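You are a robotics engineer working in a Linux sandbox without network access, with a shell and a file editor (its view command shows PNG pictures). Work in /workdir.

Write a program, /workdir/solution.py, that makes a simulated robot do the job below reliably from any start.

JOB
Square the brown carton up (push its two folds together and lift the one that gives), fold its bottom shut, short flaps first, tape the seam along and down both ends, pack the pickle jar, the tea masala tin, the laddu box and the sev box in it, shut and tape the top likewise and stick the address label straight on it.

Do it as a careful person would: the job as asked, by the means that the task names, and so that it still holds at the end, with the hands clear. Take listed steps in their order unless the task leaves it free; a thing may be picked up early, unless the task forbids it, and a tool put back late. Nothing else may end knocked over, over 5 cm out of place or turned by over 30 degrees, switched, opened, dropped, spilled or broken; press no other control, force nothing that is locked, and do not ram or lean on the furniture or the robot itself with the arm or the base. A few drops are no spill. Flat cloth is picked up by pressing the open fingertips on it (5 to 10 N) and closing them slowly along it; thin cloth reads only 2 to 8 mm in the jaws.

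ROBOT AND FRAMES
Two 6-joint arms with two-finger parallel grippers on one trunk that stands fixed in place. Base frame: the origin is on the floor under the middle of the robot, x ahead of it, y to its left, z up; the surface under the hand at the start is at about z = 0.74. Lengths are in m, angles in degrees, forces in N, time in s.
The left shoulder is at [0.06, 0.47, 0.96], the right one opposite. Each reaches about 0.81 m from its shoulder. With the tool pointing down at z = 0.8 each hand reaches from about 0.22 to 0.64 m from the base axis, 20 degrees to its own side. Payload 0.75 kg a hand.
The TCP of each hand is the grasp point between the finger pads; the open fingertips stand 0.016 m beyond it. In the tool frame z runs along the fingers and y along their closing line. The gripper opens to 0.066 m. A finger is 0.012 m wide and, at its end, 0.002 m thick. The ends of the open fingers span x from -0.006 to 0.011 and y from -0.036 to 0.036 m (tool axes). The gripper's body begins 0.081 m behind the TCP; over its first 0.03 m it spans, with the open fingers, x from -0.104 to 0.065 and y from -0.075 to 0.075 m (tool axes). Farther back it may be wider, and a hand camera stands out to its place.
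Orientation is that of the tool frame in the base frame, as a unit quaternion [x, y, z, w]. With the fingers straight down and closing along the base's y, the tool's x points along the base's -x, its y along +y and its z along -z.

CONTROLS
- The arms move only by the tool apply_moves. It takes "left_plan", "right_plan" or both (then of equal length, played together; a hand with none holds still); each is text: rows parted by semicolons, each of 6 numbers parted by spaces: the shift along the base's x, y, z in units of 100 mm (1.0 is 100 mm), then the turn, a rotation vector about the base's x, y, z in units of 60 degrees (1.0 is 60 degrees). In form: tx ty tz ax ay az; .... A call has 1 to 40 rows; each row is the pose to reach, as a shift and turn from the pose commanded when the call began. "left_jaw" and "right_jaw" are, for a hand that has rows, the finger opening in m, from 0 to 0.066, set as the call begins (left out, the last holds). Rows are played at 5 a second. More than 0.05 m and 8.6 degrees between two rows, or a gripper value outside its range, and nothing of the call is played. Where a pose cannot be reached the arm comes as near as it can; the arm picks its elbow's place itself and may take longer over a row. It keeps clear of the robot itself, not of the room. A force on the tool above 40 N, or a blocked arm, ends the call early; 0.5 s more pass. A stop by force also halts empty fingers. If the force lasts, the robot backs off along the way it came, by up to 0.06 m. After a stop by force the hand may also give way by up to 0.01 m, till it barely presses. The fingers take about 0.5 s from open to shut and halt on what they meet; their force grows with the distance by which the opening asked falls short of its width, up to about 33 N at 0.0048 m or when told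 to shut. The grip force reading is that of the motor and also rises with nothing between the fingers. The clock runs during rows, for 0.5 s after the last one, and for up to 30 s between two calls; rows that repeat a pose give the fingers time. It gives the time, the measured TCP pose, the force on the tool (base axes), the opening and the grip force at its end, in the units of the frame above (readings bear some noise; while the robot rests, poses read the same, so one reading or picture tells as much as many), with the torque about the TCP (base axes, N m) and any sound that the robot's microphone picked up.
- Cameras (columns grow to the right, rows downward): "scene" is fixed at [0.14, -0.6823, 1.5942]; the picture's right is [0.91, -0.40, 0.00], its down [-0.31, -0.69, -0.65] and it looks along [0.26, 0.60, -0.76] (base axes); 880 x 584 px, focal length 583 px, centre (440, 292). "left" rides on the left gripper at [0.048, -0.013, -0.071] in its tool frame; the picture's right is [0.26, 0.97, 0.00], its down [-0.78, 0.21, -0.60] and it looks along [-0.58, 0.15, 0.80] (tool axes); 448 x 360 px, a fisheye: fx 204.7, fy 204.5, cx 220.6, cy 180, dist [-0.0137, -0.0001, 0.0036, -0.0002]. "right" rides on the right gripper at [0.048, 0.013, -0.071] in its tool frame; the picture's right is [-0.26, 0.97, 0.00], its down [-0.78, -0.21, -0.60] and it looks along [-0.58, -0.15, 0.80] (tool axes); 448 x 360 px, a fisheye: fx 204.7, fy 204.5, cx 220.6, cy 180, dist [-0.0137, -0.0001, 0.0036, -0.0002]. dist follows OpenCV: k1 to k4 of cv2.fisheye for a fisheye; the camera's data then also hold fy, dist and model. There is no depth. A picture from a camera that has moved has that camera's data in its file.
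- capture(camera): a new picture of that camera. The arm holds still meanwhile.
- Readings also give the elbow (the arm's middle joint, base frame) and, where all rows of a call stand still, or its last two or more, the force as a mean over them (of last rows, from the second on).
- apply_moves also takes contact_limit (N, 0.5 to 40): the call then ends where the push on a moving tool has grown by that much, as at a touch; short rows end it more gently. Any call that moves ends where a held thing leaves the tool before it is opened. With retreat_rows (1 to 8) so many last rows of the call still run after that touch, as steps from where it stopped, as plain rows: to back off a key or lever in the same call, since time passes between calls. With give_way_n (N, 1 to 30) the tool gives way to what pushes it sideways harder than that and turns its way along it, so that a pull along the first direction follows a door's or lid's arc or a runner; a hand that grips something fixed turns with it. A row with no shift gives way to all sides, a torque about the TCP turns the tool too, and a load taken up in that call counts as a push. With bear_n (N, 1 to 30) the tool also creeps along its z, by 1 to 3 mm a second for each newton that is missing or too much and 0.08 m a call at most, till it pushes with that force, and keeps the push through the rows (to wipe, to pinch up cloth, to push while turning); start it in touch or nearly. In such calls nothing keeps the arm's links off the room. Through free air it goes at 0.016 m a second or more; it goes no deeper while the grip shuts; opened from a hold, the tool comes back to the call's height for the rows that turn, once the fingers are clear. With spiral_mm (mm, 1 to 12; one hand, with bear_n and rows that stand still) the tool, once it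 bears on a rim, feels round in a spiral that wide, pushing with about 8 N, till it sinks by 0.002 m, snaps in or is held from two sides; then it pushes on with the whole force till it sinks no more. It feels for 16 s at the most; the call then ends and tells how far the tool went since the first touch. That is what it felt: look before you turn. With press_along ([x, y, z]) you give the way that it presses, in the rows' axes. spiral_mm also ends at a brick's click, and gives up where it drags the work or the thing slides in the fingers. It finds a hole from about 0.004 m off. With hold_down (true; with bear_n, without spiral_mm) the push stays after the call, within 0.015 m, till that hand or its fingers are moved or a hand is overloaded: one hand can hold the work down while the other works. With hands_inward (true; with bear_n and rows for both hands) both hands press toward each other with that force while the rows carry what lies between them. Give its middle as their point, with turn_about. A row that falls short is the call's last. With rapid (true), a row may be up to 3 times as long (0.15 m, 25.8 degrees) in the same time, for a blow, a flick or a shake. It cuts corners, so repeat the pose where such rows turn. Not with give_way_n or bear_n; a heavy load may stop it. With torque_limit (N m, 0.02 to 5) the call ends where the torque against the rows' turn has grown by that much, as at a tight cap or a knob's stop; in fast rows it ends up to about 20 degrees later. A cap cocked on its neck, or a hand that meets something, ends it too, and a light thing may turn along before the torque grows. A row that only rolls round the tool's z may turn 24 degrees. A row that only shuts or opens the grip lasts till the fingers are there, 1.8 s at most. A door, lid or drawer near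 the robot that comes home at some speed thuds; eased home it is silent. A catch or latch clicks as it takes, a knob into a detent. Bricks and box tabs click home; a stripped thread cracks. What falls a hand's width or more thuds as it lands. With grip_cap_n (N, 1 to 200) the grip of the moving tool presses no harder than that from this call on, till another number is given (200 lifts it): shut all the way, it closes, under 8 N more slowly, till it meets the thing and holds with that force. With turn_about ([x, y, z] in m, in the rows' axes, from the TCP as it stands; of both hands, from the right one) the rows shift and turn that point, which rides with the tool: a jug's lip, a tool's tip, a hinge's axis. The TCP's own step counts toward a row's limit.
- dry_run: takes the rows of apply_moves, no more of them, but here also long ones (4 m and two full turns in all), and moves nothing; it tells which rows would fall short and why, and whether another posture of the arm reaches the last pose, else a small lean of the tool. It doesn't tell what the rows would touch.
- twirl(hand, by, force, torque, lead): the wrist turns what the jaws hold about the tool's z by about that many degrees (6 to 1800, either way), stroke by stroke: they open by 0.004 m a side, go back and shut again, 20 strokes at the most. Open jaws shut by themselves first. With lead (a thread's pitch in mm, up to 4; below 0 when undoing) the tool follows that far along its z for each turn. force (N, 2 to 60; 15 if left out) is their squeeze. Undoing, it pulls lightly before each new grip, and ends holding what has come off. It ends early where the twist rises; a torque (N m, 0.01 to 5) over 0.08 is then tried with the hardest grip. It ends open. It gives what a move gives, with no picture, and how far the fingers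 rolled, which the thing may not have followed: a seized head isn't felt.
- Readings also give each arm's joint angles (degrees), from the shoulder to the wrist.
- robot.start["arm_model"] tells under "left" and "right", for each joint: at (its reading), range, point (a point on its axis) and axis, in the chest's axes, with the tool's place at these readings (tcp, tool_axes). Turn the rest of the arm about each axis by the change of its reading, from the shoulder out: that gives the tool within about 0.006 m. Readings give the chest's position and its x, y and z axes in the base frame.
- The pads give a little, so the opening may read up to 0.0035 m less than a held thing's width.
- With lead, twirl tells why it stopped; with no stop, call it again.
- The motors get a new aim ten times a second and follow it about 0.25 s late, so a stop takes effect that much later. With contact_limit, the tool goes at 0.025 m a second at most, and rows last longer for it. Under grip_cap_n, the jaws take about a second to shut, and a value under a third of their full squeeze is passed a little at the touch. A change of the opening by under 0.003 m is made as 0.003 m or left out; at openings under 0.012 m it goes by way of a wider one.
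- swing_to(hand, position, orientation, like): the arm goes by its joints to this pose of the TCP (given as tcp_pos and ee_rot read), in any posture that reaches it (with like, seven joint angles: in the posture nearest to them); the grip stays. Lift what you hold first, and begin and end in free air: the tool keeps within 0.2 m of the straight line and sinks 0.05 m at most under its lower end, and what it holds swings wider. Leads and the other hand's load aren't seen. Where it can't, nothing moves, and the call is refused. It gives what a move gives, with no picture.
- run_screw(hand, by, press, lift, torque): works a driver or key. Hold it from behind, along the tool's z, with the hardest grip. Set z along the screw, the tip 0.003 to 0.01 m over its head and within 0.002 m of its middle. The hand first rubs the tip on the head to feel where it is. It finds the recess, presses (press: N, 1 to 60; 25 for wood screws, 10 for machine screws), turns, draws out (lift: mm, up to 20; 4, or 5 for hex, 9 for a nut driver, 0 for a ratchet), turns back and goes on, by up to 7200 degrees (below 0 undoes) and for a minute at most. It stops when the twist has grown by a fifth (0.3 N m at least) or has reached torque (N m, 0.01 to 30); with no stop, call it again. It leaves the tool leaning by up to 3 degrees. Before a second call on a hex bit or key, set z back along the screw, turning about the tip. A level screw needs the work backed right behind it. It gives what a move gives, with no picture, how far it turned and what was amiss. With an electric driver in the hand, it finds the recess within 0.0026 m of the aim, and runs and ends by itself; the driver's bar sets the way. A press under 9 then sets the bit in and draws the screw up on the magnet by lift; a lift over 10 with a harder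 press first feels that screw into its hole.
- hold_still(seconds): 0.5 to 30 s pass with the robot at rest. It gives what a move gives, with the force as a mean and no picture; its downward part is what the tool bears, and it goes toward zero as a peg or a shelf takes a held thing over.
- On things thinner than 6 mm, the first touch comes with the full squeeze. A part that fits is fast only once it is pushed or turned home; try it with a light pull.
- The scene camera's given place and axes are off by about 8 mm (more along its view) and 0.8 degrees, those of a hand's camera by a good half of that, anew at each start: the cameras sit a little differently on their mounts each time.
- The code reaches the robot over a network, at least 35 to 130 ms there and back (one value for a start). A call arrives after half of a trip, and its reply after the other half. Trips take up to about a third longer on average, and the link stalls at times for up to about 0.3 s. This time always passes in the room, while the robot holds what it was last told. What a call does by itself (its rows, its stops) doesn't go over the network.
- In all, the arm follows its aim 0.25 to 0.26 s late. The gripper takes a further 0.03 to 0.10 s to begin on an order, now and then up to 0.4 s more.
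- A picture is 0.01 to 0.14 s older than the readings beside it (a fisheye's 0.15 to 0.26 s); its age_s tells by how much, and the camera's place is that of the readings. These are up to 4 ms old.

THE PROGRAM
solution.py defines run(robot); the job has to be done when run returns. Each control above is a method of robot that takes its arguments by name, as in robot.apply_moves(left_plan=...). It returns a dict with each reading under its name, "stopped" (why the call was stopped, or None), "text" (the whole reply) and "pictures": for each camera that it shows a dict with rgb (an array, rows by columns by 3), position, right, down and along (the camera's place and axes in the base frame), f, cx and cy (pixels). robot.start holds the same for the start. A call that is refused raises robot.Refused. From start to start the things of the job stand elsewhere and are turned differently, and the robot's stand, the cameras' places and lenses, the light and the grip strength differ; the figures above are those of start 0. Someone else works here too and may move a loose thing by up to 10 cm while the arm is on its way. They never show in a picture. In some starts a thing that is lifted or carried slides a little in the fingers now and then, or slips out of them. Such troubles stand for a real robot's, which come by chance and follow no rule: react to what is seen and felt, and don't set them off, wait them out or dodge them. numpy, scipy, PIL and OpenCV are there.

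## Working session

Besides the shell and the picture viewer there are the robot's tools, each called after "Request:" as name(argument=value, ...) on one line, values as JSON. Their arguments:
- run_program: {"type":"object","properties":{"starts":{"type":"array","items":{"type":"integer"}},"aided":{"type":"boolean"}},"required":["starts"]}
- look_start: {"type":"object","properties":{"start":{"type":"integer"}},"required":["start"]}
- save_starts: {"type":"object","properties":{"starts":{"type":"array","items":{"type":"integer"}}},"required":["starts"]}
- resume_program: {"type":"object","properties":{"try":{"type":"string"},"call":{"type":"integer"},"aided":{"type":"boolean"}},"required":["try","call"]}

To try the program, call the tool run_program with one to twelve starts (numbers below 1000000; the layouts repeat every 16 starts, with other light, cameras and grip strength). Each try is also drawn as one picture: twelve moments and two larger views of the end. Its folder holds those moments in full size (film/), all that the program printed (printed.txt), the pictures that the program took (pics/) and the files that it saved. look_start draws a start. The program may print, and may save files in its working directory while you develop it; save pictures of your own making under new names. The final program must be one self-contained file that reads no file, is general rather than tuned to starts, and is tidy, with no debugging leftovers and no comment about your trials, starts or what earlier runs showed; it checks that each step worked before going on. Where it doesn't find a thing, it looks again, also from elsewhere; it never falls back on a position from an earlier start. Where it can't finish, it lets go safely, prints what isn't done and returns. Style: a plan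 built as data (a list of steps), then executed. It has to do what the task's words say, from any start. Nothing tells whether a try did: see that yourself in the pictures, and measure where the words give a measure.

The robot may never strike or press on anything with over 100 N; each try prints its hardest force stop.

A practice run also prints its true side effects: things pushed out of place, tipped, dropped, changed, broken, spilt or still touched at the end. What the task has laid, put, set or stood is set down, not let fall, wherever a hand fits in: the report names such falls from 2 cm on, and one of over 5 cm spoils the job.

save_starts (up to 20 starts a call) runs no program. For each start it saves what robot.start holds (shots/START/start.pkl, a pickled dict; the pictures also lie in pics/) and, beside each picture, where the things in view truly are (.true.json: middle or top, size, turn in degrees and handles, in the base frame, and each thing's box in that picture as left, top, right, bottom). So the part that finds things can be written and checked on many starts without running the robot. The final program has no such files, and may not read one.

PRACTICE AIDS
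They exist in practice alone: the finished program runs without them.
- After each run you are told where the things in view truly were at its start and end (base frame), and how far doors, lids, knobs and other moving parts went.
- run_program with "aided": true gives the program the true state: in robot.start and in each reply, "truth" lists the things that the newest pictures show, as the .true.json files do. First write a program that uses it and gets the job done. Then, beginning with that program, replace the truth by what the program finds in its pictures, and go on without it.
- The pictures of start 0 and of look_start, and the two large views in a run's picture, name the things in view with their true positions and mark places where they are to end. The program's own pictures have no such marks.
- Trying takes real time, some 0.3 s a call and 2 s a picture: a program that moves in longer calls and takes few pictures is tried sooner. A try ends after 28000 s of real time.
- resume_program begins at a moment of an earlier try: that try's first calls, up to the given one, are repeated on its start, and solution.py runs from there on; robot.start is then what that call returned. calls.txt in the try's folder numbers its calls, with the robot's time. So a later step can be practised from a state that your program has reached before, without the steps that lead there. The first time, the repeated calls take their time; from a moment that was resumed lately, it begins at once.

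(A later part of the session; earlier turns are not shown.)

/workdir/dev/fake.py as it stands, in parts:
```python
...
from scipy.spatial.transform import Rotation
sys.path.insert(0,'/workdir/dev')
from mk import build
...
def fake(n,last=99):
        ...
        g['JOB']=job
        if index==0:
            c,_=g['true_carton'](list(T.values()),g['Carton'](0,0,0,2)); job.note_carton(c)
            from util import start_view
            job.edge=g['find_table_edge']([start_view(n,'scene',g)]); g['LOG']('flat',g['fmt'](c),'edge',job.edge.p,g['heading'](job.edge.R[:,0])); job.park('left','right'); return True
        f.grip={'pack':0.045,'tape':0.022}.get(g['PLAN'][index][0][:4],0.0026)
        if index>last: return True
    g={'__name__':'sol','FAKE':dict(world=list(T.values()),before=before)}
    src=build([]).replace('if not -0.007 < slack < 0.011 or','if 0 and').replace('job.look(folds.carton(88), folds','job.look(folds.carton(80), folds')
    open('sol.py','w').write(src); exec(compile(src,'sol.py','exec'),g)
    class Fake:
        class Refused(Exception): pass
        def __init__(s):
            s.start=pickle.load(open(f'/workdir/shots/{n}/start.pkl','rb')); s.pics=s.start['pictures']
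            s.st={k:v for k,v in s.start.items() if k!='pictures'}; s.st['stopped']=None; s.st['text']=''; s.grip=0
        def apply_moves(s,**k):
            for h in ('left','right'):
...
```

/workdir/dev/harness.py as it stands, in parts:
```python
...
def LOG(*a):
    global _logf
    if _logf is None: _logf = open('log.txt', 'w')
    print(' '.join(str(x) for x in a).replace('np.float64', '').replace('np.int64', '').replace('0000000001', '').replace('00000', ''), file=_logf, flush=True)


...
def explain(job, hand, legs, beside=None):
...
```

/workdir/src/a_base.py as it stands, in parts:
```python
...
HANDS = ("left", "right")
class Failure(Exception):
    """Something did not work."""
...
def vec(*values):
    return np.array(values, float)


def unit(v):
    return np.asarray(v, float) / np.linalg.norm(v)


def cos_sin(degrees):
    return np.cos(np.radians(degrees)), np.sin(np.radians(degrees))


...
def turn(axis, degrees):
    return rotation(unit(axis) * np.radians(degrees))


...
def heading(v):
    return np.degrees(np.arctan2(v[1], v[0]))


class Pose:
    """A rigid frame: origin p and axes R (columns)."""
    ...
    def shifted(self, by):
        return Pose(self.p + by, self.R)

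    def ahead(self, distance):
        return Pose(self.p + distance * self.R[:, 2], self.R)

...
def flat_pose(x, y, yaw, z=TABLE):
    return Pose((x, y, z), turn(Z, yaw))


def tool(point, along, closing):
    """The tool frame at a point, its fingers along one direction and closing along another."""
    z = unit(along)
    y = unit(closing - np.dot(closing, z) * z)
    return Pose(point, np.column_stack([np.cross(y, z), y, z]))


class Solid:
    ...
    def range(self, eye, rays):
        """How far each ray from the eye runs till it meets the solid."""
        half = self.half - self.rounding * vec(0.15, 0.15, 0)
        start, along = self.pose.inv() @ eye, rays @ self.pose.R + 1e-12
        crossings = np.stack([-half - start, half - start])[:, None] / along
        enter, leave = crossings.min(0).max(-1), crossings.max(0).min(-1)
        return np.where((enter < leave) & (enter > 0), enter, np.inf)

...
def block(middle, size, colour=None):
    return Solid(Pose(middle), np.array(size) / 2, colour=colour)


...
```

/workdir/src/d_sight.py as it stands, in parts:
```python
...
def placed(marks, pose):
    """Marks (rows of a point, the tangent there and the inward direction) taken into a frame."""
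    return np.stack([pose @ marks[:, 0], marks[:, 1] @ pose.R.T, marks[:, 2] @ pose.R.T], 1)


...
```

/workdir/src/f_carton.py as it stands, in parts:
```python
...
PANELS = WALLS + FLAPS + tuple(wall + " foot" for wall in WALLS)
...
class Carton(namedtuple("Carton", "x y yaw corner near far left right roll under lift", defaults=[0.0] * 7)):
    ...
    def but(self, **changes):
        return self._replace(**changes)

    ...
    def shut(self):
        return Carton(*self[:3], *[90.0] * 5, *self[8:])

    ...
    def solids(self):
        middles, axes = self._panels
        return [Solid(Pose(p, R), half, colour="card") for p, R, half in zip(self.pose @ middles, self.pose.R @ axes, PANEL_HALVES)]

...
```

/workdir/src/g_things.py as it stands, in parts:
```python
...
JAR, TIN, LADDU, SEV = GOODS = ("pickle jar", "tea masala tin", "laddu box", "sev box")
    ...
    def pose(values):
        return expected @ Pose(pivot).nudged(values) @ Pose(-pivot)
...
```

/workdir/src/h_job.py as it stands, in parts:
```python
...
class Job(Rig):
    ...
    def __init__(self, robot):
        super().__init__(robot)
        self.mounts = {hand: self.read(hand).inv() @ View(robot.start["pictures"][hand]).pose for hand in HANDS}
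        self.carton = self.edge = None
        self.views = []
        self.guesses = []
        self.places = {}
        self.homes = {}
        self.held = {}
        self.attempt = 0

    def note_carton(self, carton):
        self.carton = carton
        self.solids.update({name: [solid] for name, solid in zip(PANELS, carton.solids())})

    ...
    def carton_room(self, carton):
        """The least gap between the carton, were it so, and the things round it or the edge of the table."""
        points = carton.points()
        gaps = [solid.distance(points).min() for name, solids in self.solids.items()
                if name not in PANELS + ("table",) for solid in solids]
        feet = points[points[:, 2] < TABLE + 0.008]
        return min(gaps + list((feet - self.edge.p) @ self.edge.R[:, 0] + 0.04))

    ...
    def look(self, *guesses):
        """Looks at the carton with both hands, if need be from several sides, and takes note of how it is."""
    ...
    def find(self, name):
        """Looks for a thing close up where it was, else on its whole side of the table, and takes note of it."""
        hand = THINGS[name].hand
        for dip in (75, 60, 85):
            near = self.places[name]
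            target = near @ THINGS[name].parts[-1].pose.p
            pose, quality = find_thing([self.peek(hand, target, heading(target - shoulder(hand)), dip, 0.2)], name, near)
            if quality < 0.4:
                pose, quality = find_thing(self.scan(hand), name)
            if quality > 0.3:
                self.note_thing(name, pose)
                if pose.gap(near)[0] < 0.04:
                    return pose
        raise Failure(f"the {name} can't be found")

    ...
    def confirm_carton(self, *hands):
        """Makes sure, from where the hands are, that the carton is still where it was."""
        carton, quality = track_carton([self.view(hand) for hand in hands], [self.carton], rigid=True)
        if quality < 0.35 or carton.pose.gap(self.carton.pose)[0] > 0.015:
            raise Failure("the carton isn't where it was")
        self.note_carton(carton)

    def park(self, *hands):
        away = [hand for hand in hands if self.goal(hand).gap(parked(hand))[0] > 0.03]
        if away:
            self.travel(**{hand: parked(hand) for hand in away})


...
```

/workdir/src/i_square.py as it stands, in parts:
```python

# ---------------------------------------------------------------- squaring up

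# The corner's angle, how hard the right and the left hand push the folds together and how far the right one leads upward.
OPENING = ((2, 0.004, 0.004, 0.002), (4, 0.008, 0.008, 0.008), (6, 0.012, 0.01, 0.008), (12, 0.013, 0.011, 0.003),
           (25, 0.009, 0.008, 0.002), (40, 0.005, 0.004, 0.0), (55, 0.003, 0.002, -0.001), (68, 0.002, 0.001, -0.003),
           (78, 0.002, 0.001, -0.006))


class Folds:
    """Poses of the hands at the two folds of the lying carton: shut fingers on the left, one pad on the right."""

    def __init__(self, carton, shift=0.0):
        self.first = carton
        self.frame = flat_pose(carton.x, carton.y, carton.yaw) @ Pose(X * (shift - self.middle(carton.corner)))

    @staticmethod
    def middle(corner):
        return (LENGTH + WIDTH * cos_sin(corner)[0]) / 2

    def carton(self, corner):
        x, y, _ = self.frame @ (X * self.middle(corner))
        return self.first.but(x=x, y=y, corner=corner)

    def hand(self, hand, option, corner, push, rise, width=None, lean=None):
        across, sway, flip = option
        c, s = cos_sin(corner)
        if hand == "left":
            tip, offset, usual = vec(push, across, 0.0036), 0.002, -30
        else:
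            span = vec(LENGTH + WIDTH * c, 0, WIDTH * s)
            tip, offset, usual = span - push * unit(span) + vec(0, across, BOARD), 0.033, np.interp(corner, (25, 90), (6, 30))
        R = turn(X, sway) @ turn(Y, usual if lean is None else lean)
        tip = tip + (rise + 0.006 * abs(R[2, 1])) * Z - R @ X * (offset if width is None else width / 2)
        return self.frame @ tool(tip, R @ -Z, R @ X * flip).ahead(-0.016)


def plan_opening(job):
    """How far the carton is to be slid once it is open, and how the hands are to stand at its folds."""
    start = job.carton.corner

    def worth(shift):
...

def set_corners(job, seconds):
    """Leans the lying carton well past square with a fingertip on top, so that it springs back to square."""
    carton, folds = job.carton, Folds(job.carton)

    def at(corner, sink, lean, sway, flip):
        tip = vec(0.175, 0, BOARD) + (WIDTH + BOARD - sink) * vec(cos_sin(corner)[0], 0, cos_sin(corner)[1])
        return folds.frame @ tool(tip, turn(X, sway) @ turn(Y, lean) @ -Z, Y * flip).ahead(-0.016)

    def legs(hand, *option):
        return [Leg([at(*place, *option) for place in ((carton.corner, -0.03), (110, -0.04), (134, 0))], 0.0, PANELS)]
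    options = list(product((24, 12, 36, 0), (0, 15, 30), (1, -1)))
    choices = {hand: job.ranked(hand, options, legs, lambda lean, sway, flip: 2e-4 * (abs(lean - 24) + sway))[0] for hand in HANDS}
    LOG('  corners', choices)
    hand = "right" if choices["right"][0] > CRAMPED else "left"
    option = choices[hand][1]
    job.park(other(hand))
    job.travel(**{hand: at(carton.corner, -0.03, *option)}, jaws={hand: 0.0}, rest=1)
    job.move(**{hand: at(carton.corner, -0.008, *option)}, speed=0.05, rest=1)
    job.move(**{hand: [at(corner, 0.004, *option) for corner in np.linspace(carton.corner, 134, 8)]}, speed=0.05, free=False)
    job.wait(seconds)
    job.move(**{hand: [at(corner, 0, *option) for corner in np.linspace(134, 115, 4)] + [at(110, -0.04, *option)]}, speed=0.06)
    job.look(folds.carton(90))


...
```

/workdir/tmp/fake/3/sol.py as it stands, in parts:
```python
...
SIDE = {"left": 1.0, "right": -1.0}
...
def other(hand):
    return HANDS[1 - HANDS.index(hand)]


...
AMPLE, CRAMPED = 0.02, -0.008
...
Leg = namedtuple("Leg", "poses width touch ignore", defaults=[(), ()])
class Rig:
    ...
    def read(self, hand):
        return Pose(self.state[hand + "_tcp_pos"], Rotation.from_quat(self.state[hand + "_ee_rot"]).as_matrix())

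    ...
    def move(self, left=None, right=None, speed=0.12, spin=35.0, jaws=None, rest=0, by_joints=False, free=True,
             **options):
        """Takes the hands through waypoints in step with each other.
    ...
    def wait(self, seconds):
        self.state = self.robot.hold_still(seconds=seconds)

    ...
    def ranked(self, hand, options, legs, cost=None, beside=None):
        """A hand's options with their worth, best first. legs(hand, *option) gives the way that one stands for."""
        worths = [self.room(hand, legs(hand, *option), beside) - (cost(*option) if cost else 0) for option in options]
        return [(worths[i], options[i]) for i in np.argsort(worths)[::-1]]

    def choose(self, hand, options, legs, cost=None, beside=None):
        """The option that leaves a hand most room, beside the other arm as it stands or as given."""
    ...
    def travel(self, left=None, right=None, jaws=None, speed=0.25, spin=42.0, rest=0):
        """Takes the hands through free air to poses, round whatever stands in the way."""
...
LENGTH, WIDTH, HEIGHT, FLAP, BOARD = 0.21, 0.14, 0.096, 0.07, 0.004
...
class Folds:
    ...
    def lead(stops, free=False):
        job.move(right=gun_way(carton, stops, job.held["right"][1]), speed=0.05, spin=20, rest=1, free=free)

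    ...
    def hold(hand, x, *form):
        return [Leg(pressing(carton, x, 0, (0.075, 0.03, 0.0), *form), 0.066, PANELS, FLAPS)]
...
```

View /workdir/tmp/a.png

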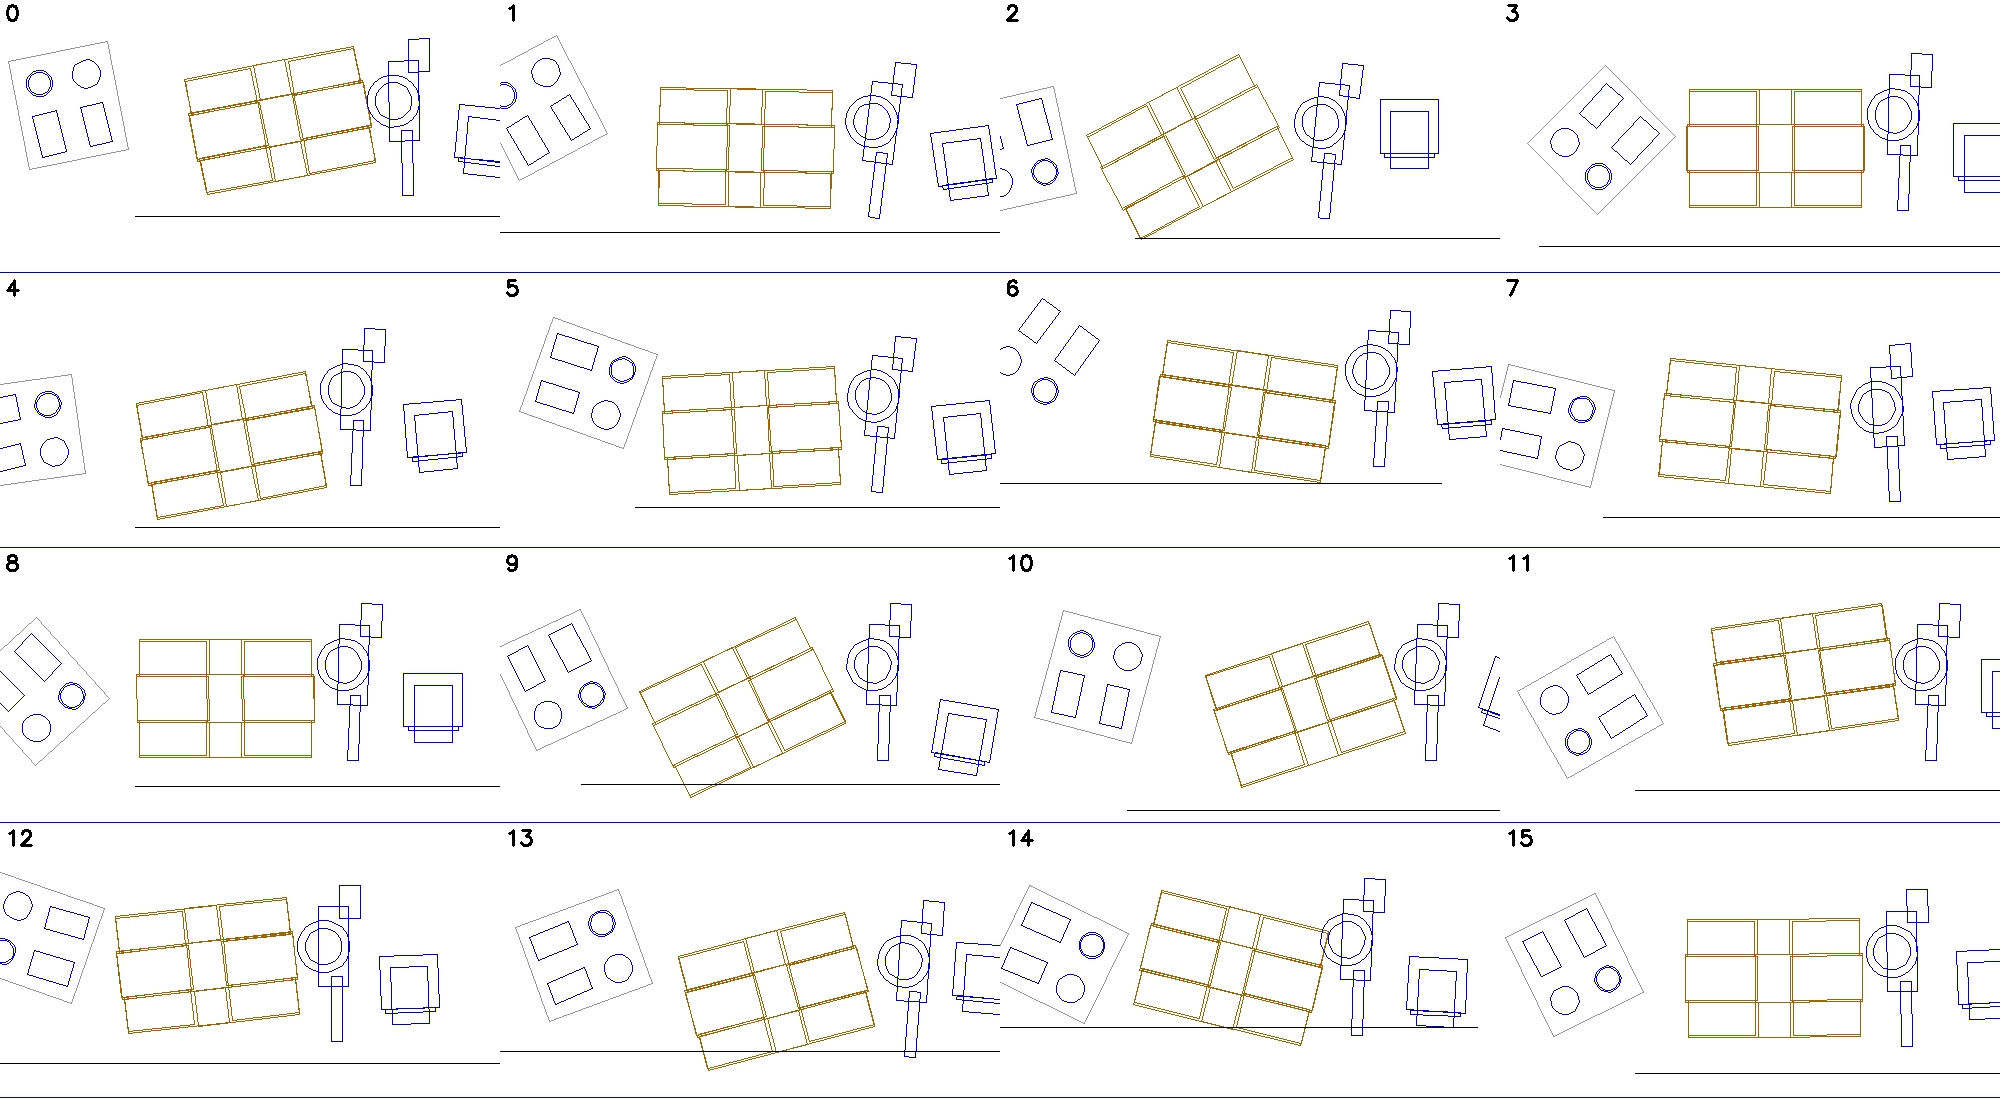

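```bash
cd /workdir && cp -r src old/src_076 && python3 - <<'EOF'
s=open('src/i_square.py').read()
tail=s[s.index('def set_corners'):]
head='''

# ---------------------------------------------------------------- squaring up

# The corner's angle, the share of the first squeeze that is kept up there and how far the right hand leads upward.
OPENING = ((8, 1.0, 0.004), (14, 0.85, 0.003), (22, 0.65, 0.002), (30, 0.5, 0.001),
           (42, 0.3, 0.0), (55, 0.15, -0.001), (68, 0.1, -0.003), (78, 0.08, -0.006))


class Folds:
    """Poses of the hands at the two folds of the lying carton: shut fingers on the left, one pad on the right."""

    def __init__(self, carton, shift=0.0):
        self.first = carton
        self.frame = flat_pose(carton.x, carton.y, carton.yaw) @ Pose(X * (shift - self.middle(carton.corner)))

    @staticmethod
    def middle(corner):
        return (LENGTH + WIDTH * cos_sin(corner)[0]) / 2

    def carton(self, corner):
        x, y, _ = self.frame @ (X * self.middle(corner))
        return self.first.but(x=x, y=y, corner=corner)

    def hand(self, hand, option, corner, push, rise, lean=None):
        """A hand that is swayed along the fold leads with the lowest corner of its tip. Given a lean, it is shut."""
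        across, sway, flip = option
        c, s = cos_sin(corner)
        if hand == "left":
            tip, offset, usual = vec(push, across, 0.0032), 0.002, 32
        else:
            span = vec(LENGTH + WIDTH * c, 0, WIDTH * s)
            tip, usual = span - push * unit(span) + vec(0, across, BOARD), np.interp(corner, (25, 90), (11, 30))
            offset = 0.033 if lean is None else -0.002
        R = turn(X, sway) @ turn(Y, -SIDE[hand] * (usual if lean is None else lean)) @ turn(Z, 12 * np.sign(sway) * SIDE[hand])
        tip = tip + rise * Z + R @ vec(-offset, 0.006 * np.sign(sway), 0)
        return self.frame @ tool(tip, R @ -Z, R @ X * flip).ahead(-0.016)


def plan_opening(job, carton):
    """The room that the hands have at the folds, how they are to stand there and how far to slide the open carton."""
    def worth(shift):
        folds = Folds(carton, shift)
        return min(0.03, *(job.carton_room(folds.carton(a)) for a in (78, 134))) - 0.1 * abs(folds.carton(90).y) - 0.02 * shift
    shift = max(np.linspace(0, 0.14, 15), key=worth)
    folds, slid = Folds(carton), Folds(carton, shift)

    def legs(hand, *option):
        poses = [folds.hand(hand, option, carton.corner, -0.015, rise) for rise in (0.06, 0.001)]
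        poses += [folds.hand(hand, option, corner, 0, 0) for corner in (carton.corner, 40, 78)]
        poses += [slid.hand(hand, option, corner, 0, 0) for corner in ((78, 105, 130) if hand == "right" else (78,))]
        return [Leg(poses, 0.066 * (hand == "right"), PANELS + ("table",))]
    choices = [{hand: job.ranked(hand, list(product([across], range(-30, 31, 15), (-1, 1))), legs,
                                 lambda across, sway, flip: 1e-4 * abs(sway) + 0.05 * abs(across))[0] for hand in HANDS}
               for across in np.linspace(-0.03, 0.03, 5)]
    best = max(choices, key=lambda choice: sum(min(worth, 0.004) + 0.1 * worth for worth, _ in choice.values()))
    LOG('  open', round(shift, 3), [(round(b[0], 4), b[1], explain(job, h, legs(h, *b[1]))) for h, b in best.items()])
    return min(worth for worth, _ in best.values()), {hand: best[hand][1] for hand in HANDS}, shift


def shove(job, distance):
    """Pushes the lying carton that far along its length with shut fingers."""
    hand = "left" if distance > 0 else "right"
    start, folds = job.carton.corner, Folds(job.carton)

    def legs(hand, *option):
        places = ((-0.016, 0.06), (-0.016, 0), (abs(distance) - 0.002, 0), (abs(distance) - 0.014, 0.06))
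        poses = [folds.hand(hand, option[:3], start, push, rise - 0.003 * (hand == "right"), option[3]) for push, rise in places]
        return [Leg(poses, 0.0, PANELS + ("table",))]
    job.park(other(hand))
    options = product(np.linspace(-0.1, 0.1, 7), (-20, 0, 20), (-1, 1), (20, 8, -4))
    option = job.choose(hand, options, legs, lambda across, sway, flip, lean: 0.1 * abs(across) + 1e-4 * (abs(sway) + 20 - lean))
    above, down, there, away = legs(hand, *option)[0].poses
    job.travel(**{hand: above}, jaws={hand: 0.0}, rest=2)
    job.confirm_carton(hand)
    job.move(**{hand: down.shifted(0.012 * Z)}, speed=0.08, rest=1)
    job.move(**{hand: [down, there]}, speed=0.04, rest=1, free=False)
    job.move(**{hand: away}, speed=0.1)
    job.look(Folds(job.carton, distance).carton(start), job.carton)


def make_room(job):
    """Shoves the lying carton till both hands have room at its folds. Returns the plan for opening it."""
    for _ in range(3):
        plans = {}
        for distance in (0, -0.02, 0.02, -0.035, 0.035, -0.05, 0.05):
            carton = Folds(job.carton, distance).carton(job.carton.corner)
            if not distance or job.carton_room(carton) > min(0.005, job.carton_room(job.carton)):
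                plans[distance] = plan_opening(job, carton)
                if plans[distance][0] > (0.005 if distance else -0.003):
                    break
        distance = max(plans, key=lambda distance: plans[distance][0] + 0.004 * (distance == 0))
        if not distance and plans[0][0] > CRAMPED:
            return plans[0][1:]
        if distance:
            shove(job, distance)
    raise Failure("the hands have no room at the folds")


class Opening:
    """The two hands at the folds. seat is where their readings put the folds, lag how far their orders have to lead."""

    def __init__(self, job, options):
        self.job, self.options, self.start, self.folds = job, options, job.carton.corner, Folds(job.carton)
        self.along = self.folds.frame.R[:, 0]
        self.seat, self.lag = ({hand: np.zeros(3) for hand in HANDS} for _ in range(2))

    def at(self, hand, corner, push, rise, share=0.0):
        return self.folds.hand(hand, self.options[hand], corner, push, rise).shifted(self.seat[hand] + share * self.lag[hand])

    def both(self, push, rise):
        return {hand: self.at(hand, self.start, push, rise, 1.0) for hand in HANDS}

    def miss(self, hand, corner, rise=0.0):
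        return self.job.pose(hand).p - self.at(hand, corner, 0, rise).p

    def slack(self, corner):
        """How much nearer to each other the hands are than the folds would be at that corner."""
        return (self.miss("left", corner) - self.miss("right", corner)) @ self.along

    def feel_heights(self):
        """Touches the table beside the left fold, and the top of the right fold, which tips down on the table."""
        job, spots = self.job, {"left": (-0.016, -0.0012), "right": (0.012, -0.0005)}

        def above(height, hands=HANDS):
            return {hand: self.at(hand, self.start, spots[hand][0], spots[hand][1] + height) for hand in hands}
        job.move(**above(0.012), speed=0.08, rest=1)
        for depth in np.linspace(0.001, 0.011, 5):
            hands = [hand for hand in HANDS if job.force(hand)[2] < 8]
            if hands:
                job.move(**above(-depth, hands), speed=0.04, rest=1, free=False)
        self.seat = {hand: np.clip(self.miss(hand, self.start, spots[hand][1])[2], -0.005, 0.005) * Z for hand in HANDS}
        LOG('  level', [round(self.seat[h][2], 4) for h in HANDS], job.fold_offset)
        self.seat["right"] += job.fold_offset * Z
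        job.move(**above(0.014), speed=0.06)

    def come_near(self):
        """Sets the tips just before the folds, on the level of their hinges."""
        for _ in range(4):
            self.job.move(**self.both(-0.016, 0.01), speed=0.06, rest=1)
            self.job.move(**self.both(-0.014, 0.001), speed=0.03, rest=1)
            self.job.move(**self.both(-0.005, 0.0), speed=0.03, rest=1, free=False)
            misses = {hand: self.miss(hand, self.start)[2] for hand in HANDS}
            LOG('  misses', np.round(list(misses.values()), 4))
            if abs(misses["right"]) < 0.0012 and misses["left"] < 0.0018 and self.job.force("left")[2] < 9:
                return
            self.lag["right"] -= 0.8 * misses["right"] * Z
            self.lag["left"] -= (0.8 * misses["left"] if self.job.force("left")[2] < 9 else -0.0015) * Z

    def squeeze(self):
        """Pushes the folds hard together; once the pad bears, it lifts a little. Returns whether it has a hold."""
        job, rise = self.job, 0.0
        for step in range(14):
            job.move(left=self.at("left", self.start, 0, 0, 1.0), right=self.at("right", self.start, 0, rise, 1.0),
                     speed=0.04, rest=1, free=False)
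            force, misses = job.force("right") @ self.along, {"left": self.miss("left", self.start),
                                                             "right": self.miss("right", self.start, rise)}
            LOG('  squeeze', round(force, 1), round(self.slack(self.start), 4), [(m @ self.folds.frame.R * 1000).round(1) for m in misses.values()])
            if self.slack(self.start) > 0.016:
                return False
            if force > 21:
                break
            if np.linalg.norm(job.force("left")) < min(force + 6, 24):
                self.lag["left"] -= 0.7 * misses["left"]
            self.lag["right"] -= 0.6 * (misses["right"] - misses["right"] @ self.along * self.along) + 0.006 * self.along
            rise += 0.002 * (force > 8)
        for hand, miss in misses.items():
            self.seat[hand] += miss @ self.along * self.along
            self.lag[hand] -= miss @ self.along * self.along
        return True

    def follow(self, rows, **manner):
        self.job.move(left=[self.at("left", corner, 0, 0, share) for corner, share, _ in rows],
                      right=[self.at("right", corner, 0, rise, share) for corner, share, rise in rows],
                      speed=0.04, rest=1, free=False, **manner)

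    def lift(self):
        """Takes the right fold up and round till the carton is all but square."""
        if self.start < 6:
            self.feel_heights()
        self.come_near()
        if self.start >= 6:
            self.lag = {hand: self.lag[hand] + SIDE[hand] * 0.016 * self.along for hand in HANDS}
        elif not self.squeeze():
            self.job.fold_offset -= 0.0025
            raise Failure("the pad went over the fold")
        rows = [row for row in OPENING if row[0] > self.start]
        first = [row for row in rows if row[0] <= 30] or rows[:1]
        self.follow(first)
        slack = self.slack(first[-1][0])
        LOG('  opened', round(slack, 4), self.miss("right", first[-1][0]).round(4))
        if not -0.0065 < slack < 0.011:
            self.job.fold_offset += 0.002 if slack < 0 else -0.0015
            if slack < 0:
                self.follow([(corner, 0.2, 0.0) for corner in np.linspace(first[-1][0], self.start + 1, 4)[1:]])
            raise Failure("the fold did not give")
        if len(rows) > len(first):
            self.follow(rows[len(first):], contact_limit=22)


def open_flat(job):
    """Pushes the folds together and lifts the right one till the carton leans the other way."""
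    options, shift = make_room(job)
    opening = Opening(job, options)
    job.travel(**opening.both(-0.015, 0.06), jaws={"left": 0.0, "right": 0.066}, rest=2)
    job.confirm_carton(*HANDS)
    opening = Opening(job, options)
    opening.lift()
    at = opening.at
    if shift:
        job.move(left=at("left", 78, 0.001, 0.014), speed=0.04, free=False)
        opening.folds = Folds(job.carton, shift)
        job.move(left=at("left", 78, 0.001, 0.014), right=at("right", 78, 0.002, -0.005), speed=0.05, rest=1, free=False)
    job.move(right=at("right", 81, 0.002, -0.012), speed=0.03, rest=1, free=False)
    job.note_carton(opening.folds.carton(80))
    job.move(left=at("left", 78, -0.014, 0.03), speed=0.1)
    job.park("left")
    job.move(right=[at("right", corner, 0, np.interp(corner, (88, 105), (-0.012, -0.006))) for corner in np.linspace(84, 128, 8)],
             speed=0.04, free=False)
    job.wait(6)
    job.move(right=[at("right", corner, 0, rise) for corner, rise in ((120, 0), (110, 0), (100, 0), (92, 0.003), (88, 0.04))],
             speed=0.05, rest=1)
    job.look(opening.folds.carton(88), opening.folds.carton(25))


'''
open('src/i_square.py','w').write(head+tail)
import sys; sys.path.insert(0,'/workdir/dev'); from ed import sub
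sub('h_job.py',"        self.attempt = 0\n","        self.attempt = 0\n        self.fold_offset = 0.0\n")
sub('h_job.py','''            if quality < 0.4:
                job.find(name)
''','''            if quality < 0.4:
                job.find(name)
    middle = np.mean([job.places[name].p for name in GOODS], axis=0)
    job.solids["tray"] = [block((0, 0, 0.006), (0.215, 0.215, 0.012)).placed(flat_pose(*middle[:2], heading(job.places[LADDU].R[:, 0])))]
''')
EOF
cat src/k_flaps.py src/j_carry.py
```

```text
# ---------------------------------------------------------------- folding the flaps

# Where a fingertip goes: the flap's angle, the distance from its hinge and the height over the middle of its board.
RAISE = ((0, 0.055, 0.006), (8, 0.055, 0.006))
FOLD_SHORT = RAISE + ((35, 0.055, 0.006), (60, 0.048, 0.006), (90, 0.035, 0.006), (110, 0.034, 0.004), (126, 0.034, 0.001))
FOLD_OVER_GOODS = FOLD_SHORT[:5] + ((95, 0.034, 0.004), (100, 0.034, 0.001))
FOLD_LONG = RAISE + ((40, 0.055, 0.006), (65, 0.05, 0.006), (90, 0.04, 0.004), (90, 0.04, 0.001))
SPREAD = ((0, 0.052, -0.006), (-30, 0.05, -0.006), (-60, 0.048, -0.006), (-90, 0.045, -0.006))


def stroke(carton, wall, stops, along, *form):
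    """A hand's way through stops, from just behind the flap as it stands."""
    angle = getattr(carton, wall)
    if stops == SPREAD:
        stops = ((max(angle, 0) + 14, 0.088, -0.006), (max(angle, 0) + 12, 0.06, -0.006)) + stops
    else:
        c, s = cos_sin(min(angle, 0))
        stops = ((0, FLAP * c + 0.02, 0.024 - FLAP * s), (0, 0.05 * c, 0.024 - FLAP * s)) + stops
    R = attitude(*form)
    return [tips_at(carton.flap(wall, angle) @ vec(along, height, radius), R).ahead(0.004) for angle, radius, height in stops]


def push_flaps(job, walls, stops, leans, seconds, back, right_jaws=0.0):
    """Both hands push opposite flaps through their stops, hold them there and go back through some of the stops.

    Open jaws keep both fingertips on their flap, so that the carton can't turn away."""
    carton = job.carton
    walls, stops, jaws = (dict(zip(HANDS, pair)) for pair in (walls, stops, (0.0, right_jaws)))

    def legs(hand, *form):
        way = stroke(carton, walls[hand], stops[hand], 0.0, *form)
        return [Leg(way[:1], jaws[hand]), Leg(way, jaws[hand], PANELS, [wall + " flap" for wall in walls.values()])]
    forms = job.choose_pair({hand: attitudes(carton.panel(walls[hand]).R[:, 1], leans, *([0], (0, 180)) if jaws[hand] else ())
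                             for hand in HANDS}, legs)
    ways = {hand: legs(hand, *forms[hand])[1].poses for hand in HANDS}
    job.travel(**{hand: ways[hand][0] for hand in HANDS}, jaws=jaws, rest=1)
    job.move(**{hand: ways[hand][1:] for hand in HANDS}, speed=0.06, free=False)
    job.wait(seconds)
    job.move(**{hand: [way[i] for i in back] + [way[back[-1]].ahead(-0.05)] for hand, way in ways.items()}, speed=0.1)
    return job.look(carton.but(**{walls[hand]: 0.58 * stops[hand][-1][0] for hand in HANDS}), carton)


def fold_short_flaps(job):
    left = FOLD_OVER_GOODS if job.carton.under else FOLD_SHORT
    carton = push_flaps(job, ("left", "right"), (left, FOLD_SHORT), (-5, 5, 15, 25), 6, (6, 5))
    if min(carton.left, carton.right) < 48:
        raise Failure("the short flaps don't stay folded")


def spread_flaps(job, *walls):
    carton = push_flaps(job, walls, (SPREAD, SPREAD), (-10, 0, 10, 20, 30), 2, (4, 3), 0.066)
    if max(getattr(carton, wall) for wall in walls) > -30:
        raise Failure("the flaps don't stay spread")


def raise_flaps(job, *walls):
    carton = push_flaps(job, walls, (RAISE, RAISE), (-15, -5, 5, 15, 25), 2, (2,))
    if min(getattr(carton, wall) for wall in walls) < -28:
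        raise Failure("the flaps don't stay up")


def wedge(carton, tilt, sway, flip, across):
    """The way of the open right hand that holds both short flaps down, one by a tip and one by a flank."""
    R = turn(X, sway) @ turn(Y, tilt)
    return [carton.top @ tool(vec(x, across, z) + R @ vec(0.034, 0, 0.016), R @ -Z, R @ X * flip)
            for x, z in ((-0.062, 0.085), (-0.062, 0.04), (-0.049, -0.007))]


def push_long_flap(job, hand, wall, alongs):
    """Pushes a long flap shut and keeps the finger on it. Returns the way back."""
    def legs(hand, *option):
        return [Leg(stroke(job.carton, wall, FOLD_LONG, *option), 0.0, PANELS, [wall + " flap"])]
    options = [(along, *form) for along in alongs for form in attitudes(job.carton.panel(wall).R[:, 1], (5, 15, 25, 35))]
    way = legs(hand, *job.choose(hand, options, legs, lambda along, *form: 0.1 * abs(along)))[0].poses
    job.travel(**{hand: way[0]}, jaws={hand: 0.0}, rest=1)
    job.move(**{hand: way[1:]}, speed=0.06, rest=1, free=False)
    job.note_carton(job.carton.but(**{wall: 90.0}))
    return way[6:2:-1] + [way[3].ahead(-0.03)]


def fold_long_flaps(job):
    """With the short flaps held down, the far flap is brought over them; then both long flaps are creased shut."""
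    if min(job.carton.left, job.carton.right) < 48:
        fold_short_flaps(job)
    carton = job.carton
    arc = [carton.toward(carton.but(far=38.0), share) for share in np.linspace(0, 1, 3)]

    def legs(hand, *option):
        if hand == "right":
            return [Leg(wedge(carton, *option), 0.066, ignore=("left flap", "right flap"))]
        grips = [pinch(step, "far", *option) for step in arc]
        return [Leg([grips[0].ahead(-0.04), grips[0]], 0.03, ignore=("far flap", "left flap", "right flap")),
                Leg(grips, 0.004, ignore=("far flap", "left flap", "right flap"))]
    job.note_carton(arc[-1])
    options = job.choose_pair({"left": product(range(-60, 61, 15), (1, -1), (-0.08, -0.06, -0.04)),
                               "right": product((24, 28), range(-30, 31, 10), (1, -1), (-0.02, -0.01, 0))}, legs)
    job.note_carton(carton)
    grips = [pinch(step, "far", *options["left"]) for step in arc]
    holding = wedge(carton, *options["right"])
    job.travel(left=grips[0].ahead(-0.04), right=holding[0], jaws={"left": 0.03, "right": 0.066}, rest=1)
    job.move(left=grips[0], speed=0.05, rest=1)
    job.move(jaws={"left": 0.0}, rest=4, free=False)
    if job.width("left") < 0.0012:
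        raise Failure("the far flap was missed")
    job.move(right=holding[1:], speed=0.06, rest=1, free=False)
    job.move(left=grips[1:], spin=20, rest=1, free=False)
    job.move(right=holding[1::-1], speed=0.08)
    job.note_carton(arc[-1].but(left=88.0, right=88.0))
    right = push_long_flap(job, "right", "near", (0.02, 0.0, -0.02, -0.04))
    job.move(left=grips[1], jaws={"left": 0.03}, rest=1)
    job.move(left=grips[1].ahead(-0.085))
    job.note_carton(job.carton.but(far=19.0))
    left = push_long_flap(job, "left", "far", (0.0, -0.02, -0.04, -0.06))
    job.wait(6)
    job.move(left=left, right=right, speed=0.08)
    carton = job.look(carton.but(near=51.0, far=51.0, left=80.0, right=80.0))
    if min(carton.near, carton.far) < 40:
        raise Failure("the long flaps don't stay folded")


# ---------------------------------------------------------------- carrying and turning the carton

def pinch(carton, wall, slant, flip, along):
    """The tool's pose with its pads on a flap, the hand slanting along the hinge."""
    return carton.flap(wall) @ tool(vec(along, 0, FLAP - 0.016), turn(Y, slant) @ -Z, Y * flip)


def lifted(start, end, lift):
    return [start.toward(end, share).but(lift=lift * min(1, 8 * share, 8 * (1 - share))) for share in np.linspace(0, 1, 17)]


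def free_spot(job, carton, xs, ys):
    """The carton at that one of the places where it has room, the first of each being the handiest."""
    return max((carton.but(x=x, y=y) for x, y in product(xs, ys)),
               key=lambda c: min(job.carton_room(c), 0.03) - 0.2 * np.hypot(c.x - xs[0], c.y - ys[0]))


def lying_spot(job, carton):
    return free_spot(job, carton.but(yaw=-90.0), (0.43, 0.445, 0.415), (0.0, 0.02, -0.02))


def carrying(job, end):
    """The room that the hands have to carry the carton by its short flaps, their grips and the carton's way."""
    start = job.carton
    way = [start.toward(start.but(left=0.0, right=0.0), share) for share in (0, 0.33, 0.67)]
    way += lifted(start.but(left=0.0, right=0.0), end.but(left=0.0, right=0.0), 0.015)

    def legs(hand, *option):
        poses = [pinch(carton, hand, *option) for carton in way[:1] + way[3::2]]
        return [Leg([poses[0].ahead(-0.045), poses[0]], 0.04, [hand + " flap"]),
                Leg(poses, 0.0, ignore=PANELS)]
    options = product(range(-70, 71, 10), (1, -1), (-0.03, -0.015, 0, 0.015, 0.03))
    return *job.best_pair(options, legs, lambda slant, flip, along: 0.1 * abs(along)), way


def carry(job, end):
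    """Takes the carton by its two short flaps and sets it down elsewhere."""
    start = job.carton
    room, grips, way = carrying(job, end)
    if room < CRAMPED:
        raise Failure("the hands have no room to carry the carton")

    def hands(carton, back=0.0):
        return {hand: pinch(carton, hand, *grips[hand]).ahead(-back) for hand in HANDS}
    job.travel(**hands(start, 0.045), jaws=dict.fromkeys(HANDS, 0.04), rest=1)
    job.move(**hands(start, 0.02), speed=0.06)
    job.move(**hands(start), speed=0.05, rest=1)
    job.move(jaws=dict.fromkeys(HANDS, 0.0), rest=4, free=False)
    if min(map(job.width, HANDS)) < 0.0012:
        raise Failure("a short flap was missed")
    job.guesses.append(way[-1])
    job.move(**{hand: [hands(carton)[hand] for carton in way] for hand in HANDS}, speed=0.08, spin=25, rest=1, free=False)
    job.note_carton(way[-1])
    job.move(jaws=dict.fromkeys(HANDS, 0.03), rest=3)
    job.back_off(*HANDS)
    carton = job.look(way[-1], start)
    if carton.roll != end.roll or carton.pose.gap(way[-1].pose)[0] > 0.025 or abs(carton.yaw - end.yaw) > 10:
        raise Failure("the carton isn't where it was to be set")


def stand_up(job):
    """Stands the carton, working end up, clear of the goods and yet with all of it in the left arm's reach."""
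    y = np.clip(min(job.places[name].p[1] for name in GOODS) - 0.225, -0.03, 0.01)
    x = min(0.375, 0.39 + 1.7 * y)
    end = free_spot(job, job.carton.but(roll=0.0, yaw=-90.0), (x, x - 0.015, x + 0.015), (y, y - 0.02, y + 0.02))
    if job.carton.roll and carrying(job, end)[0] < 0.003:
        carry(job, lying_spot(job, job.carton))
    carry(job, end)


def hug(carton, hand, splay, slant, flip, gap):
    """The tool's pose with open jaws astride a near upright edge, the edge of one pad on the end wall."""
    near = -X * SIDE[hand]
    c, s = cos_sin(splay)
    along = -(Y * s + near * c) * cos_sin(slant)[0] - Z * cos_sin(slant)[1]
    pose = tool(near * 0.041 + Y * (BOARD / 2 + gap) + Z * 0.008, along, (near * s - Y * c) * flip)
    return carton.panel(hand) @ pose @ Pose((0.006 * np.sign(pose.R[1, 0]), 0.033 * flip, -0.016))


def hugging(job):
    """The room that the hands have to take the carton between them and lay it down, their grips and the carton's way."""
    start = job.carton
    way = lifted(start, lying_spot(job, start.but(roll=-90.0)), 0.008)

    def legs(hand, *option):
        return [Leg([hug(start, hand, *option, 0.008).ahead(-0.04), hug(start, hand, *option, 0)], 0.066, PANELS),
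                Leg([hug(carton, hand, *option, -0.016) for carton in way[::2]], 0.066, ignore=PANELS)]
    return *job.best_pair(product((45, 50, 55), range(20, 51, 5), (1, -1)), legs,
                          lambda splay, slant, flip: 1e-4 * (abs(splay - 55) + abs(slant - 35))), way


def shove(job, distance):
    """Pushes the standing carton toward its far side with the open right hand."""
    carton, wall = job.carton, job.carton.panel("near")

    def legs(hand, *form):
        way = [tips_at(wall @ vec(0, out, -0.035), attitude(*form)) for out in (0.025, 0.007 - distance)]
        return [Leg(way[:1], 0.066), Leg(way, 0.066, ignore=PANELS)]
    way = legs("right", *job.choose("right", attitudes(wall.R[:, 1], (25, 35, 45), [0], (0, 180)), legs))[1].poses
    job.travel(right=way[0], jaws={"right": 0.066}, rest=1)
    job.move(right=way[1], speed=0.05, rest=1)
    job.move(right=way[0])
    x, y, _ = carton.pose @ (distance * Y)
    job.look(carton.but(x=x, y=y))


def tip_over(job):
    """Takes the carton between both hands and lays it down, its taped end away from the robot."""
    if job.carton.roll:
        return
    room, grips, way = hugging(job)
    if room < 0.004:
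        shove(job, 0.05)
        room, grips, way = hugging(job)
    if room < CRAMPED:
        raise Failure("the hands have no room to tip the carton over")
    start, end = way[0], way[-1]
    job.guesses += [end.flipped(), end.but(roll=0.0)]

    def hands(carton, gap, back=0.0):
        return {hand: hug(carton, hand, *grips[hand], gap).ahead(-back) for hand in HANDS}
    job.travel(**hands(start, 0.008, 0.04), jaws=dict.fromkeys(HANDS, 0.066), rest=1)
    job.move(**hands(start, 0.008), speed=0.05, rest=1)
    job.move(**hands(start, -0.016), speed=0.03, rest=2, free=False)
    job.move(**{hand: [hands(carton, -0.016)[hand] for carton in way] for hand in HANDS}, speed=0.07, spin=25, rest=1, free=False)
    job.move(**hands(end, 0.008), speed=0.05)
    job.note_carton(end.flipped())
    job.back_off(*HANDS)
    if job.look(end.flipped(), start.toward(end.but(roll=0.0), 0.3)).roll == 0:
        raise Failure("the carton did not tip over")
```

```bash
cd /workdir && cat > /tmp/e.py <<'EOF'
import sys; sys.path.insert(0,'/workdir/dev'); from ed import sub
sub('i_square.py','def shove(job, distance):','def shove_flat(job, distance):')
sub('i_square.py','            shove(job, distance)','            shove_flat(job, distance)')
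sub('./fake.py',"""replace('if not -0.007 < slack < 0.011 or','if 0 and').replace('job.look(folds.carton(88), folds','job.look(folds.carton(80), folds')""","""replace('if not -0.0065 < slack < 0.011','if 0').replace('if force > 21','if 1').replace('folds.carton(88)','folds.carton(80)')""")
EOF
cd dev && python3 /tmp/e.py && nproc && time (seq 0 15 | OMP_NUM_THREADS=1 xargs -P4 -I{} python3 fake.py {} 2) && for n in $(seq 0 15); do echo "--- $n"; grep "open \|shove\|!!\|STOP" ../tmp/fake/$n/log.txt | cut -c1-170; done
```

```text
2
--- 0
  open 0.0 [((0.0174), ((0.03), 0, -1), ''), ((-0.023), ((0.03), 0, -1), '<-21 L0@1 ball6 tape gun>')]
  open 0.0 [((0.0059), ((0.03), 0, -1), ''), ((-0.0105), ((0.03), 0, -1), '<-8 L0@1 ball6 tape gun>')]
  open 0.0 [((0.0189), ((0.0), 0, -1), ''), ((-0.0267), ((0.0), 0, -1), '<-26 L0@1 ball1 tape gun>')]
  open 0.0 [((0.0155), ((-0.03), 0, -1), ''), ((-0.0033), ((-0.03), 15, -1), '<0 L0@1 ball3 tape gun>')]
  open 0.0 [((0.0155), ((-0.03), 0, -1), ''), ((0.0055), ((-0.03), 0, -1), '')]
  choose shove_flat right 0.0062 ((-0.1), 0, -1, -4) 
  open 0.0 [((0.0155), ((-0.03), 0, -1), ''), ((0.0055), ((-0.03), 0, -1), '')]
--- 1
  open 0.05 [((0.0172), ((-0.03), 0, -1), ''), ((0.0177), ((-0.03), 0, -1), '')]
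--- 2
  open 0.06 [((0.0039), ((0.03), 30, 1), ''), ((0.0081), ((0.03), 30, -1), '')]
--- 3
  open 0.03 [((0.0033), ((-0.03), 0, -1), ''), ((0.0178), ((-0.03), 0, -1), '')]
--- 4
  open 0.08 [((0.0154), ((-0.03), -15, -1), ''), ((0.0178), ((-0.03), 0, -1), '')]
--- 5
  open 0.06 [((0.002), ((-0.015), 0, -1), '<4 L0@2 ball22 tea masala tin>'), ((0.0077), ((-0.015), 15, -1), '')]
--- 6
  open 0.09 [((0.019), ((0.0), 0, -1), ''), ((0.0191), ((0.0), 0, -1), '')]
--- 7
  open 0.04 [((0.005), ((-0.03), 15, -1), ''), ((0.0176), ((-0.03), 0, -1), '')]
--- 8
  open 0.09 [((-0.0039), ((-0.03), 30, 1), '<4 L0 joints [ 30.  17. 119. 132.  17.  64.]..[ 45.  35. 135. 165.  28.  85.]>'), ((0.0177), ((-0.03), 0, -1), '')]
  open 0.11 [((-0.0039), ((-0.03), 30, -1), '<4 L0 joints [  26.   16.  119.  128.   17. -116.]..[ 45.  35. 137. 165.  29. -94.]>'), ((0.0176), ((-0.03), 0, -1), '')]
  open 0.12 [((-0.0077), ((-0.03), 15, -1), '<-3 L0@1 ball22 tea masala tin>'), ((0.0176), ((-0.03), 0, -1), '')]
--- 9
  open 0.05 [((0.0063), ((0.03), 30, -1), ''), ((0.0127), ((0.03), 0, -1), '')]
--- 10
  open 0.0 [((0.0155), ((-0.03), -15, -1), ''), ((-0.016), ((-0.03), 0, -1), '<-14 L0@1 ball2 tape gun>')]
  open 0.0 [((0.017), ((0.0), -15, -1), ''), ((-0.0025), ((0.0), 0, -1), '<-2 L0@1 ball3 tape gun>')]
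  open 0.0 [((0.017), ((0.0), -15, -1), ''), ((0.0068), ((0.0), 0, -1), '')]
  choose shove_flat right 0.004 ((0.1), 0, -1, 8) 
  open 0.0 [((0.017), ((0.0), -15, -1), ''), ((0.0068), ((0.0), 0, -1), '')]
--- 11
  open 0.0 [((0.0176), ((0.03), 0, -1), ''), ((-0.018), ((0.03), 0, -1), '<-16 L0@1 ball6 tape gun>')]
  open 0.0 [((0.016), ((0.03), -15, -1), ''), ((-0.0042), ((0.03), 0, -1), '<-2 L0@1 ball7 tape gun>')]
  open 0.0 [((0.0099), ((0.03), -15, -1), ''), ((0.0007), ((0.03), 0, -1), '<3 L0@1 ball7 tape gun>')]
  open 0.0 [((0.0052), ((0.03), 0, -1), ''), ((0.0126), ((0.03), 0, -1), '')]
  choose shove_flat right 0.0026 ((0.1), 20, -1, 8) 
  open 0.0 [((0.0052), ((0.03), 0, -1), ''), ((0.0126), ((0.03), 0, -1), '')]
--- 12
  open 0.1 [((0.0047), ((-0.03), 0, -1), ''), ((-0.0141), ((-0.03), 30, -1), '<-8 L0@1 ball2 tape gun>')]
  open 0.12 [((0.0083), ((-0.03), 0, -1), ''), ((-0.0015), ((-0.03), 30, -1), '<5 L0 joints [ 45.  18.  82. -43.  18.  32.]..[ 56.  38. 105.  13.  28.  92.]>')]
  choose shove_flat right 0.008 ((-0.1), 0, -1, 8) 
  open 0.12 [((0.0083), ((-0.03), 0, -1), ''), ((-0.0015), ((-0.03), 30, -1), '<5 L0 joints [ 45.  18.  82. -43.  18.  32.]..[ 56.  38. 105.  13.  28.  92.]>')]
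--- 13
  open 0.11 [((0.0013), ((0.03), 0, -1), '<5 L0@1 ball34 tea masala tin>'), ((0.0004), ((0.03), -30, -1), '<6 L0@1 ball7 tape gun>')]
--- 14
  open 0.04 [((0.004), ((0.03), -15, -1), ''), ((0.0119), ((0.03), 30, 1), '')]
--- 15
  open 0.0 [((-0.0112), ((-0.03), 0, -1), '<-8 L0@1 ball22 pickle jar>'), ((0.0069), ((-0.03), 0, -1), '')]
  open 0.01 [((-0.0054), ((0.015), -30, -1), '<-1 L0@1 ball27 pickle jar>'), ((-0.0035), ((0.015), 0, -1), '<-2 L0@1 ball3 tape gun>')]
  open 0.03 [((-0.0059), ((0.03), -15, -1), '<-2 L0@1 ball27 pickle jar>'), ((-0.0014), ((0.03), 0, -1), '<1 L0@1 ball3 tape gun>')]
  open 0.04 [((-0.0067), ((0.03), -15, -1), '<-3 L0@1 ball26 pickle jar>'), ((0.0108), ((0.03), 0, -1), '')]
  choose shove_flat right 0.0124 ((-0.06666666666666668), 0, -1, 20) 
  open 0.01 [((-0.0054), ((0.015), -30, -1), '<-1 L0@1 ball27 pickle jar>'), ((-0.0035), ((0.015), 0, -1), '<-2 L0@1 ball3 tape gun>')]
  open 0.03 [((-0.0062), ((0.03), -15, -1), '<-2 L0@2 ball27 pickle jar>'), ((0.0022), ((0.03), 0, -1), '<4 L0@1 ball3 tape gun>')]
  open 0.0 [((-0.0112), ((-0.03), 0, -1), '<-8 L0@1 ball22 pickle jar>'), ((0.0069), ((-0.03), 0, -1), '')]
  open 0.05 [((-0.0067), ((0.03), -15, -1), '<-3 L0@1 ball26 pickle jar>'), ((0.0155), ((0.03), 0, -1), '')]
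  open 0.06 [((-0.0108), ((-0.03), 30, -1), '<-3 L0@1 ball9 tray>'), ((0.0177), ((-0.03), 0, -1), '')]
real	0m30.137s
user	0m54.019s
sys	0m1.230s
```

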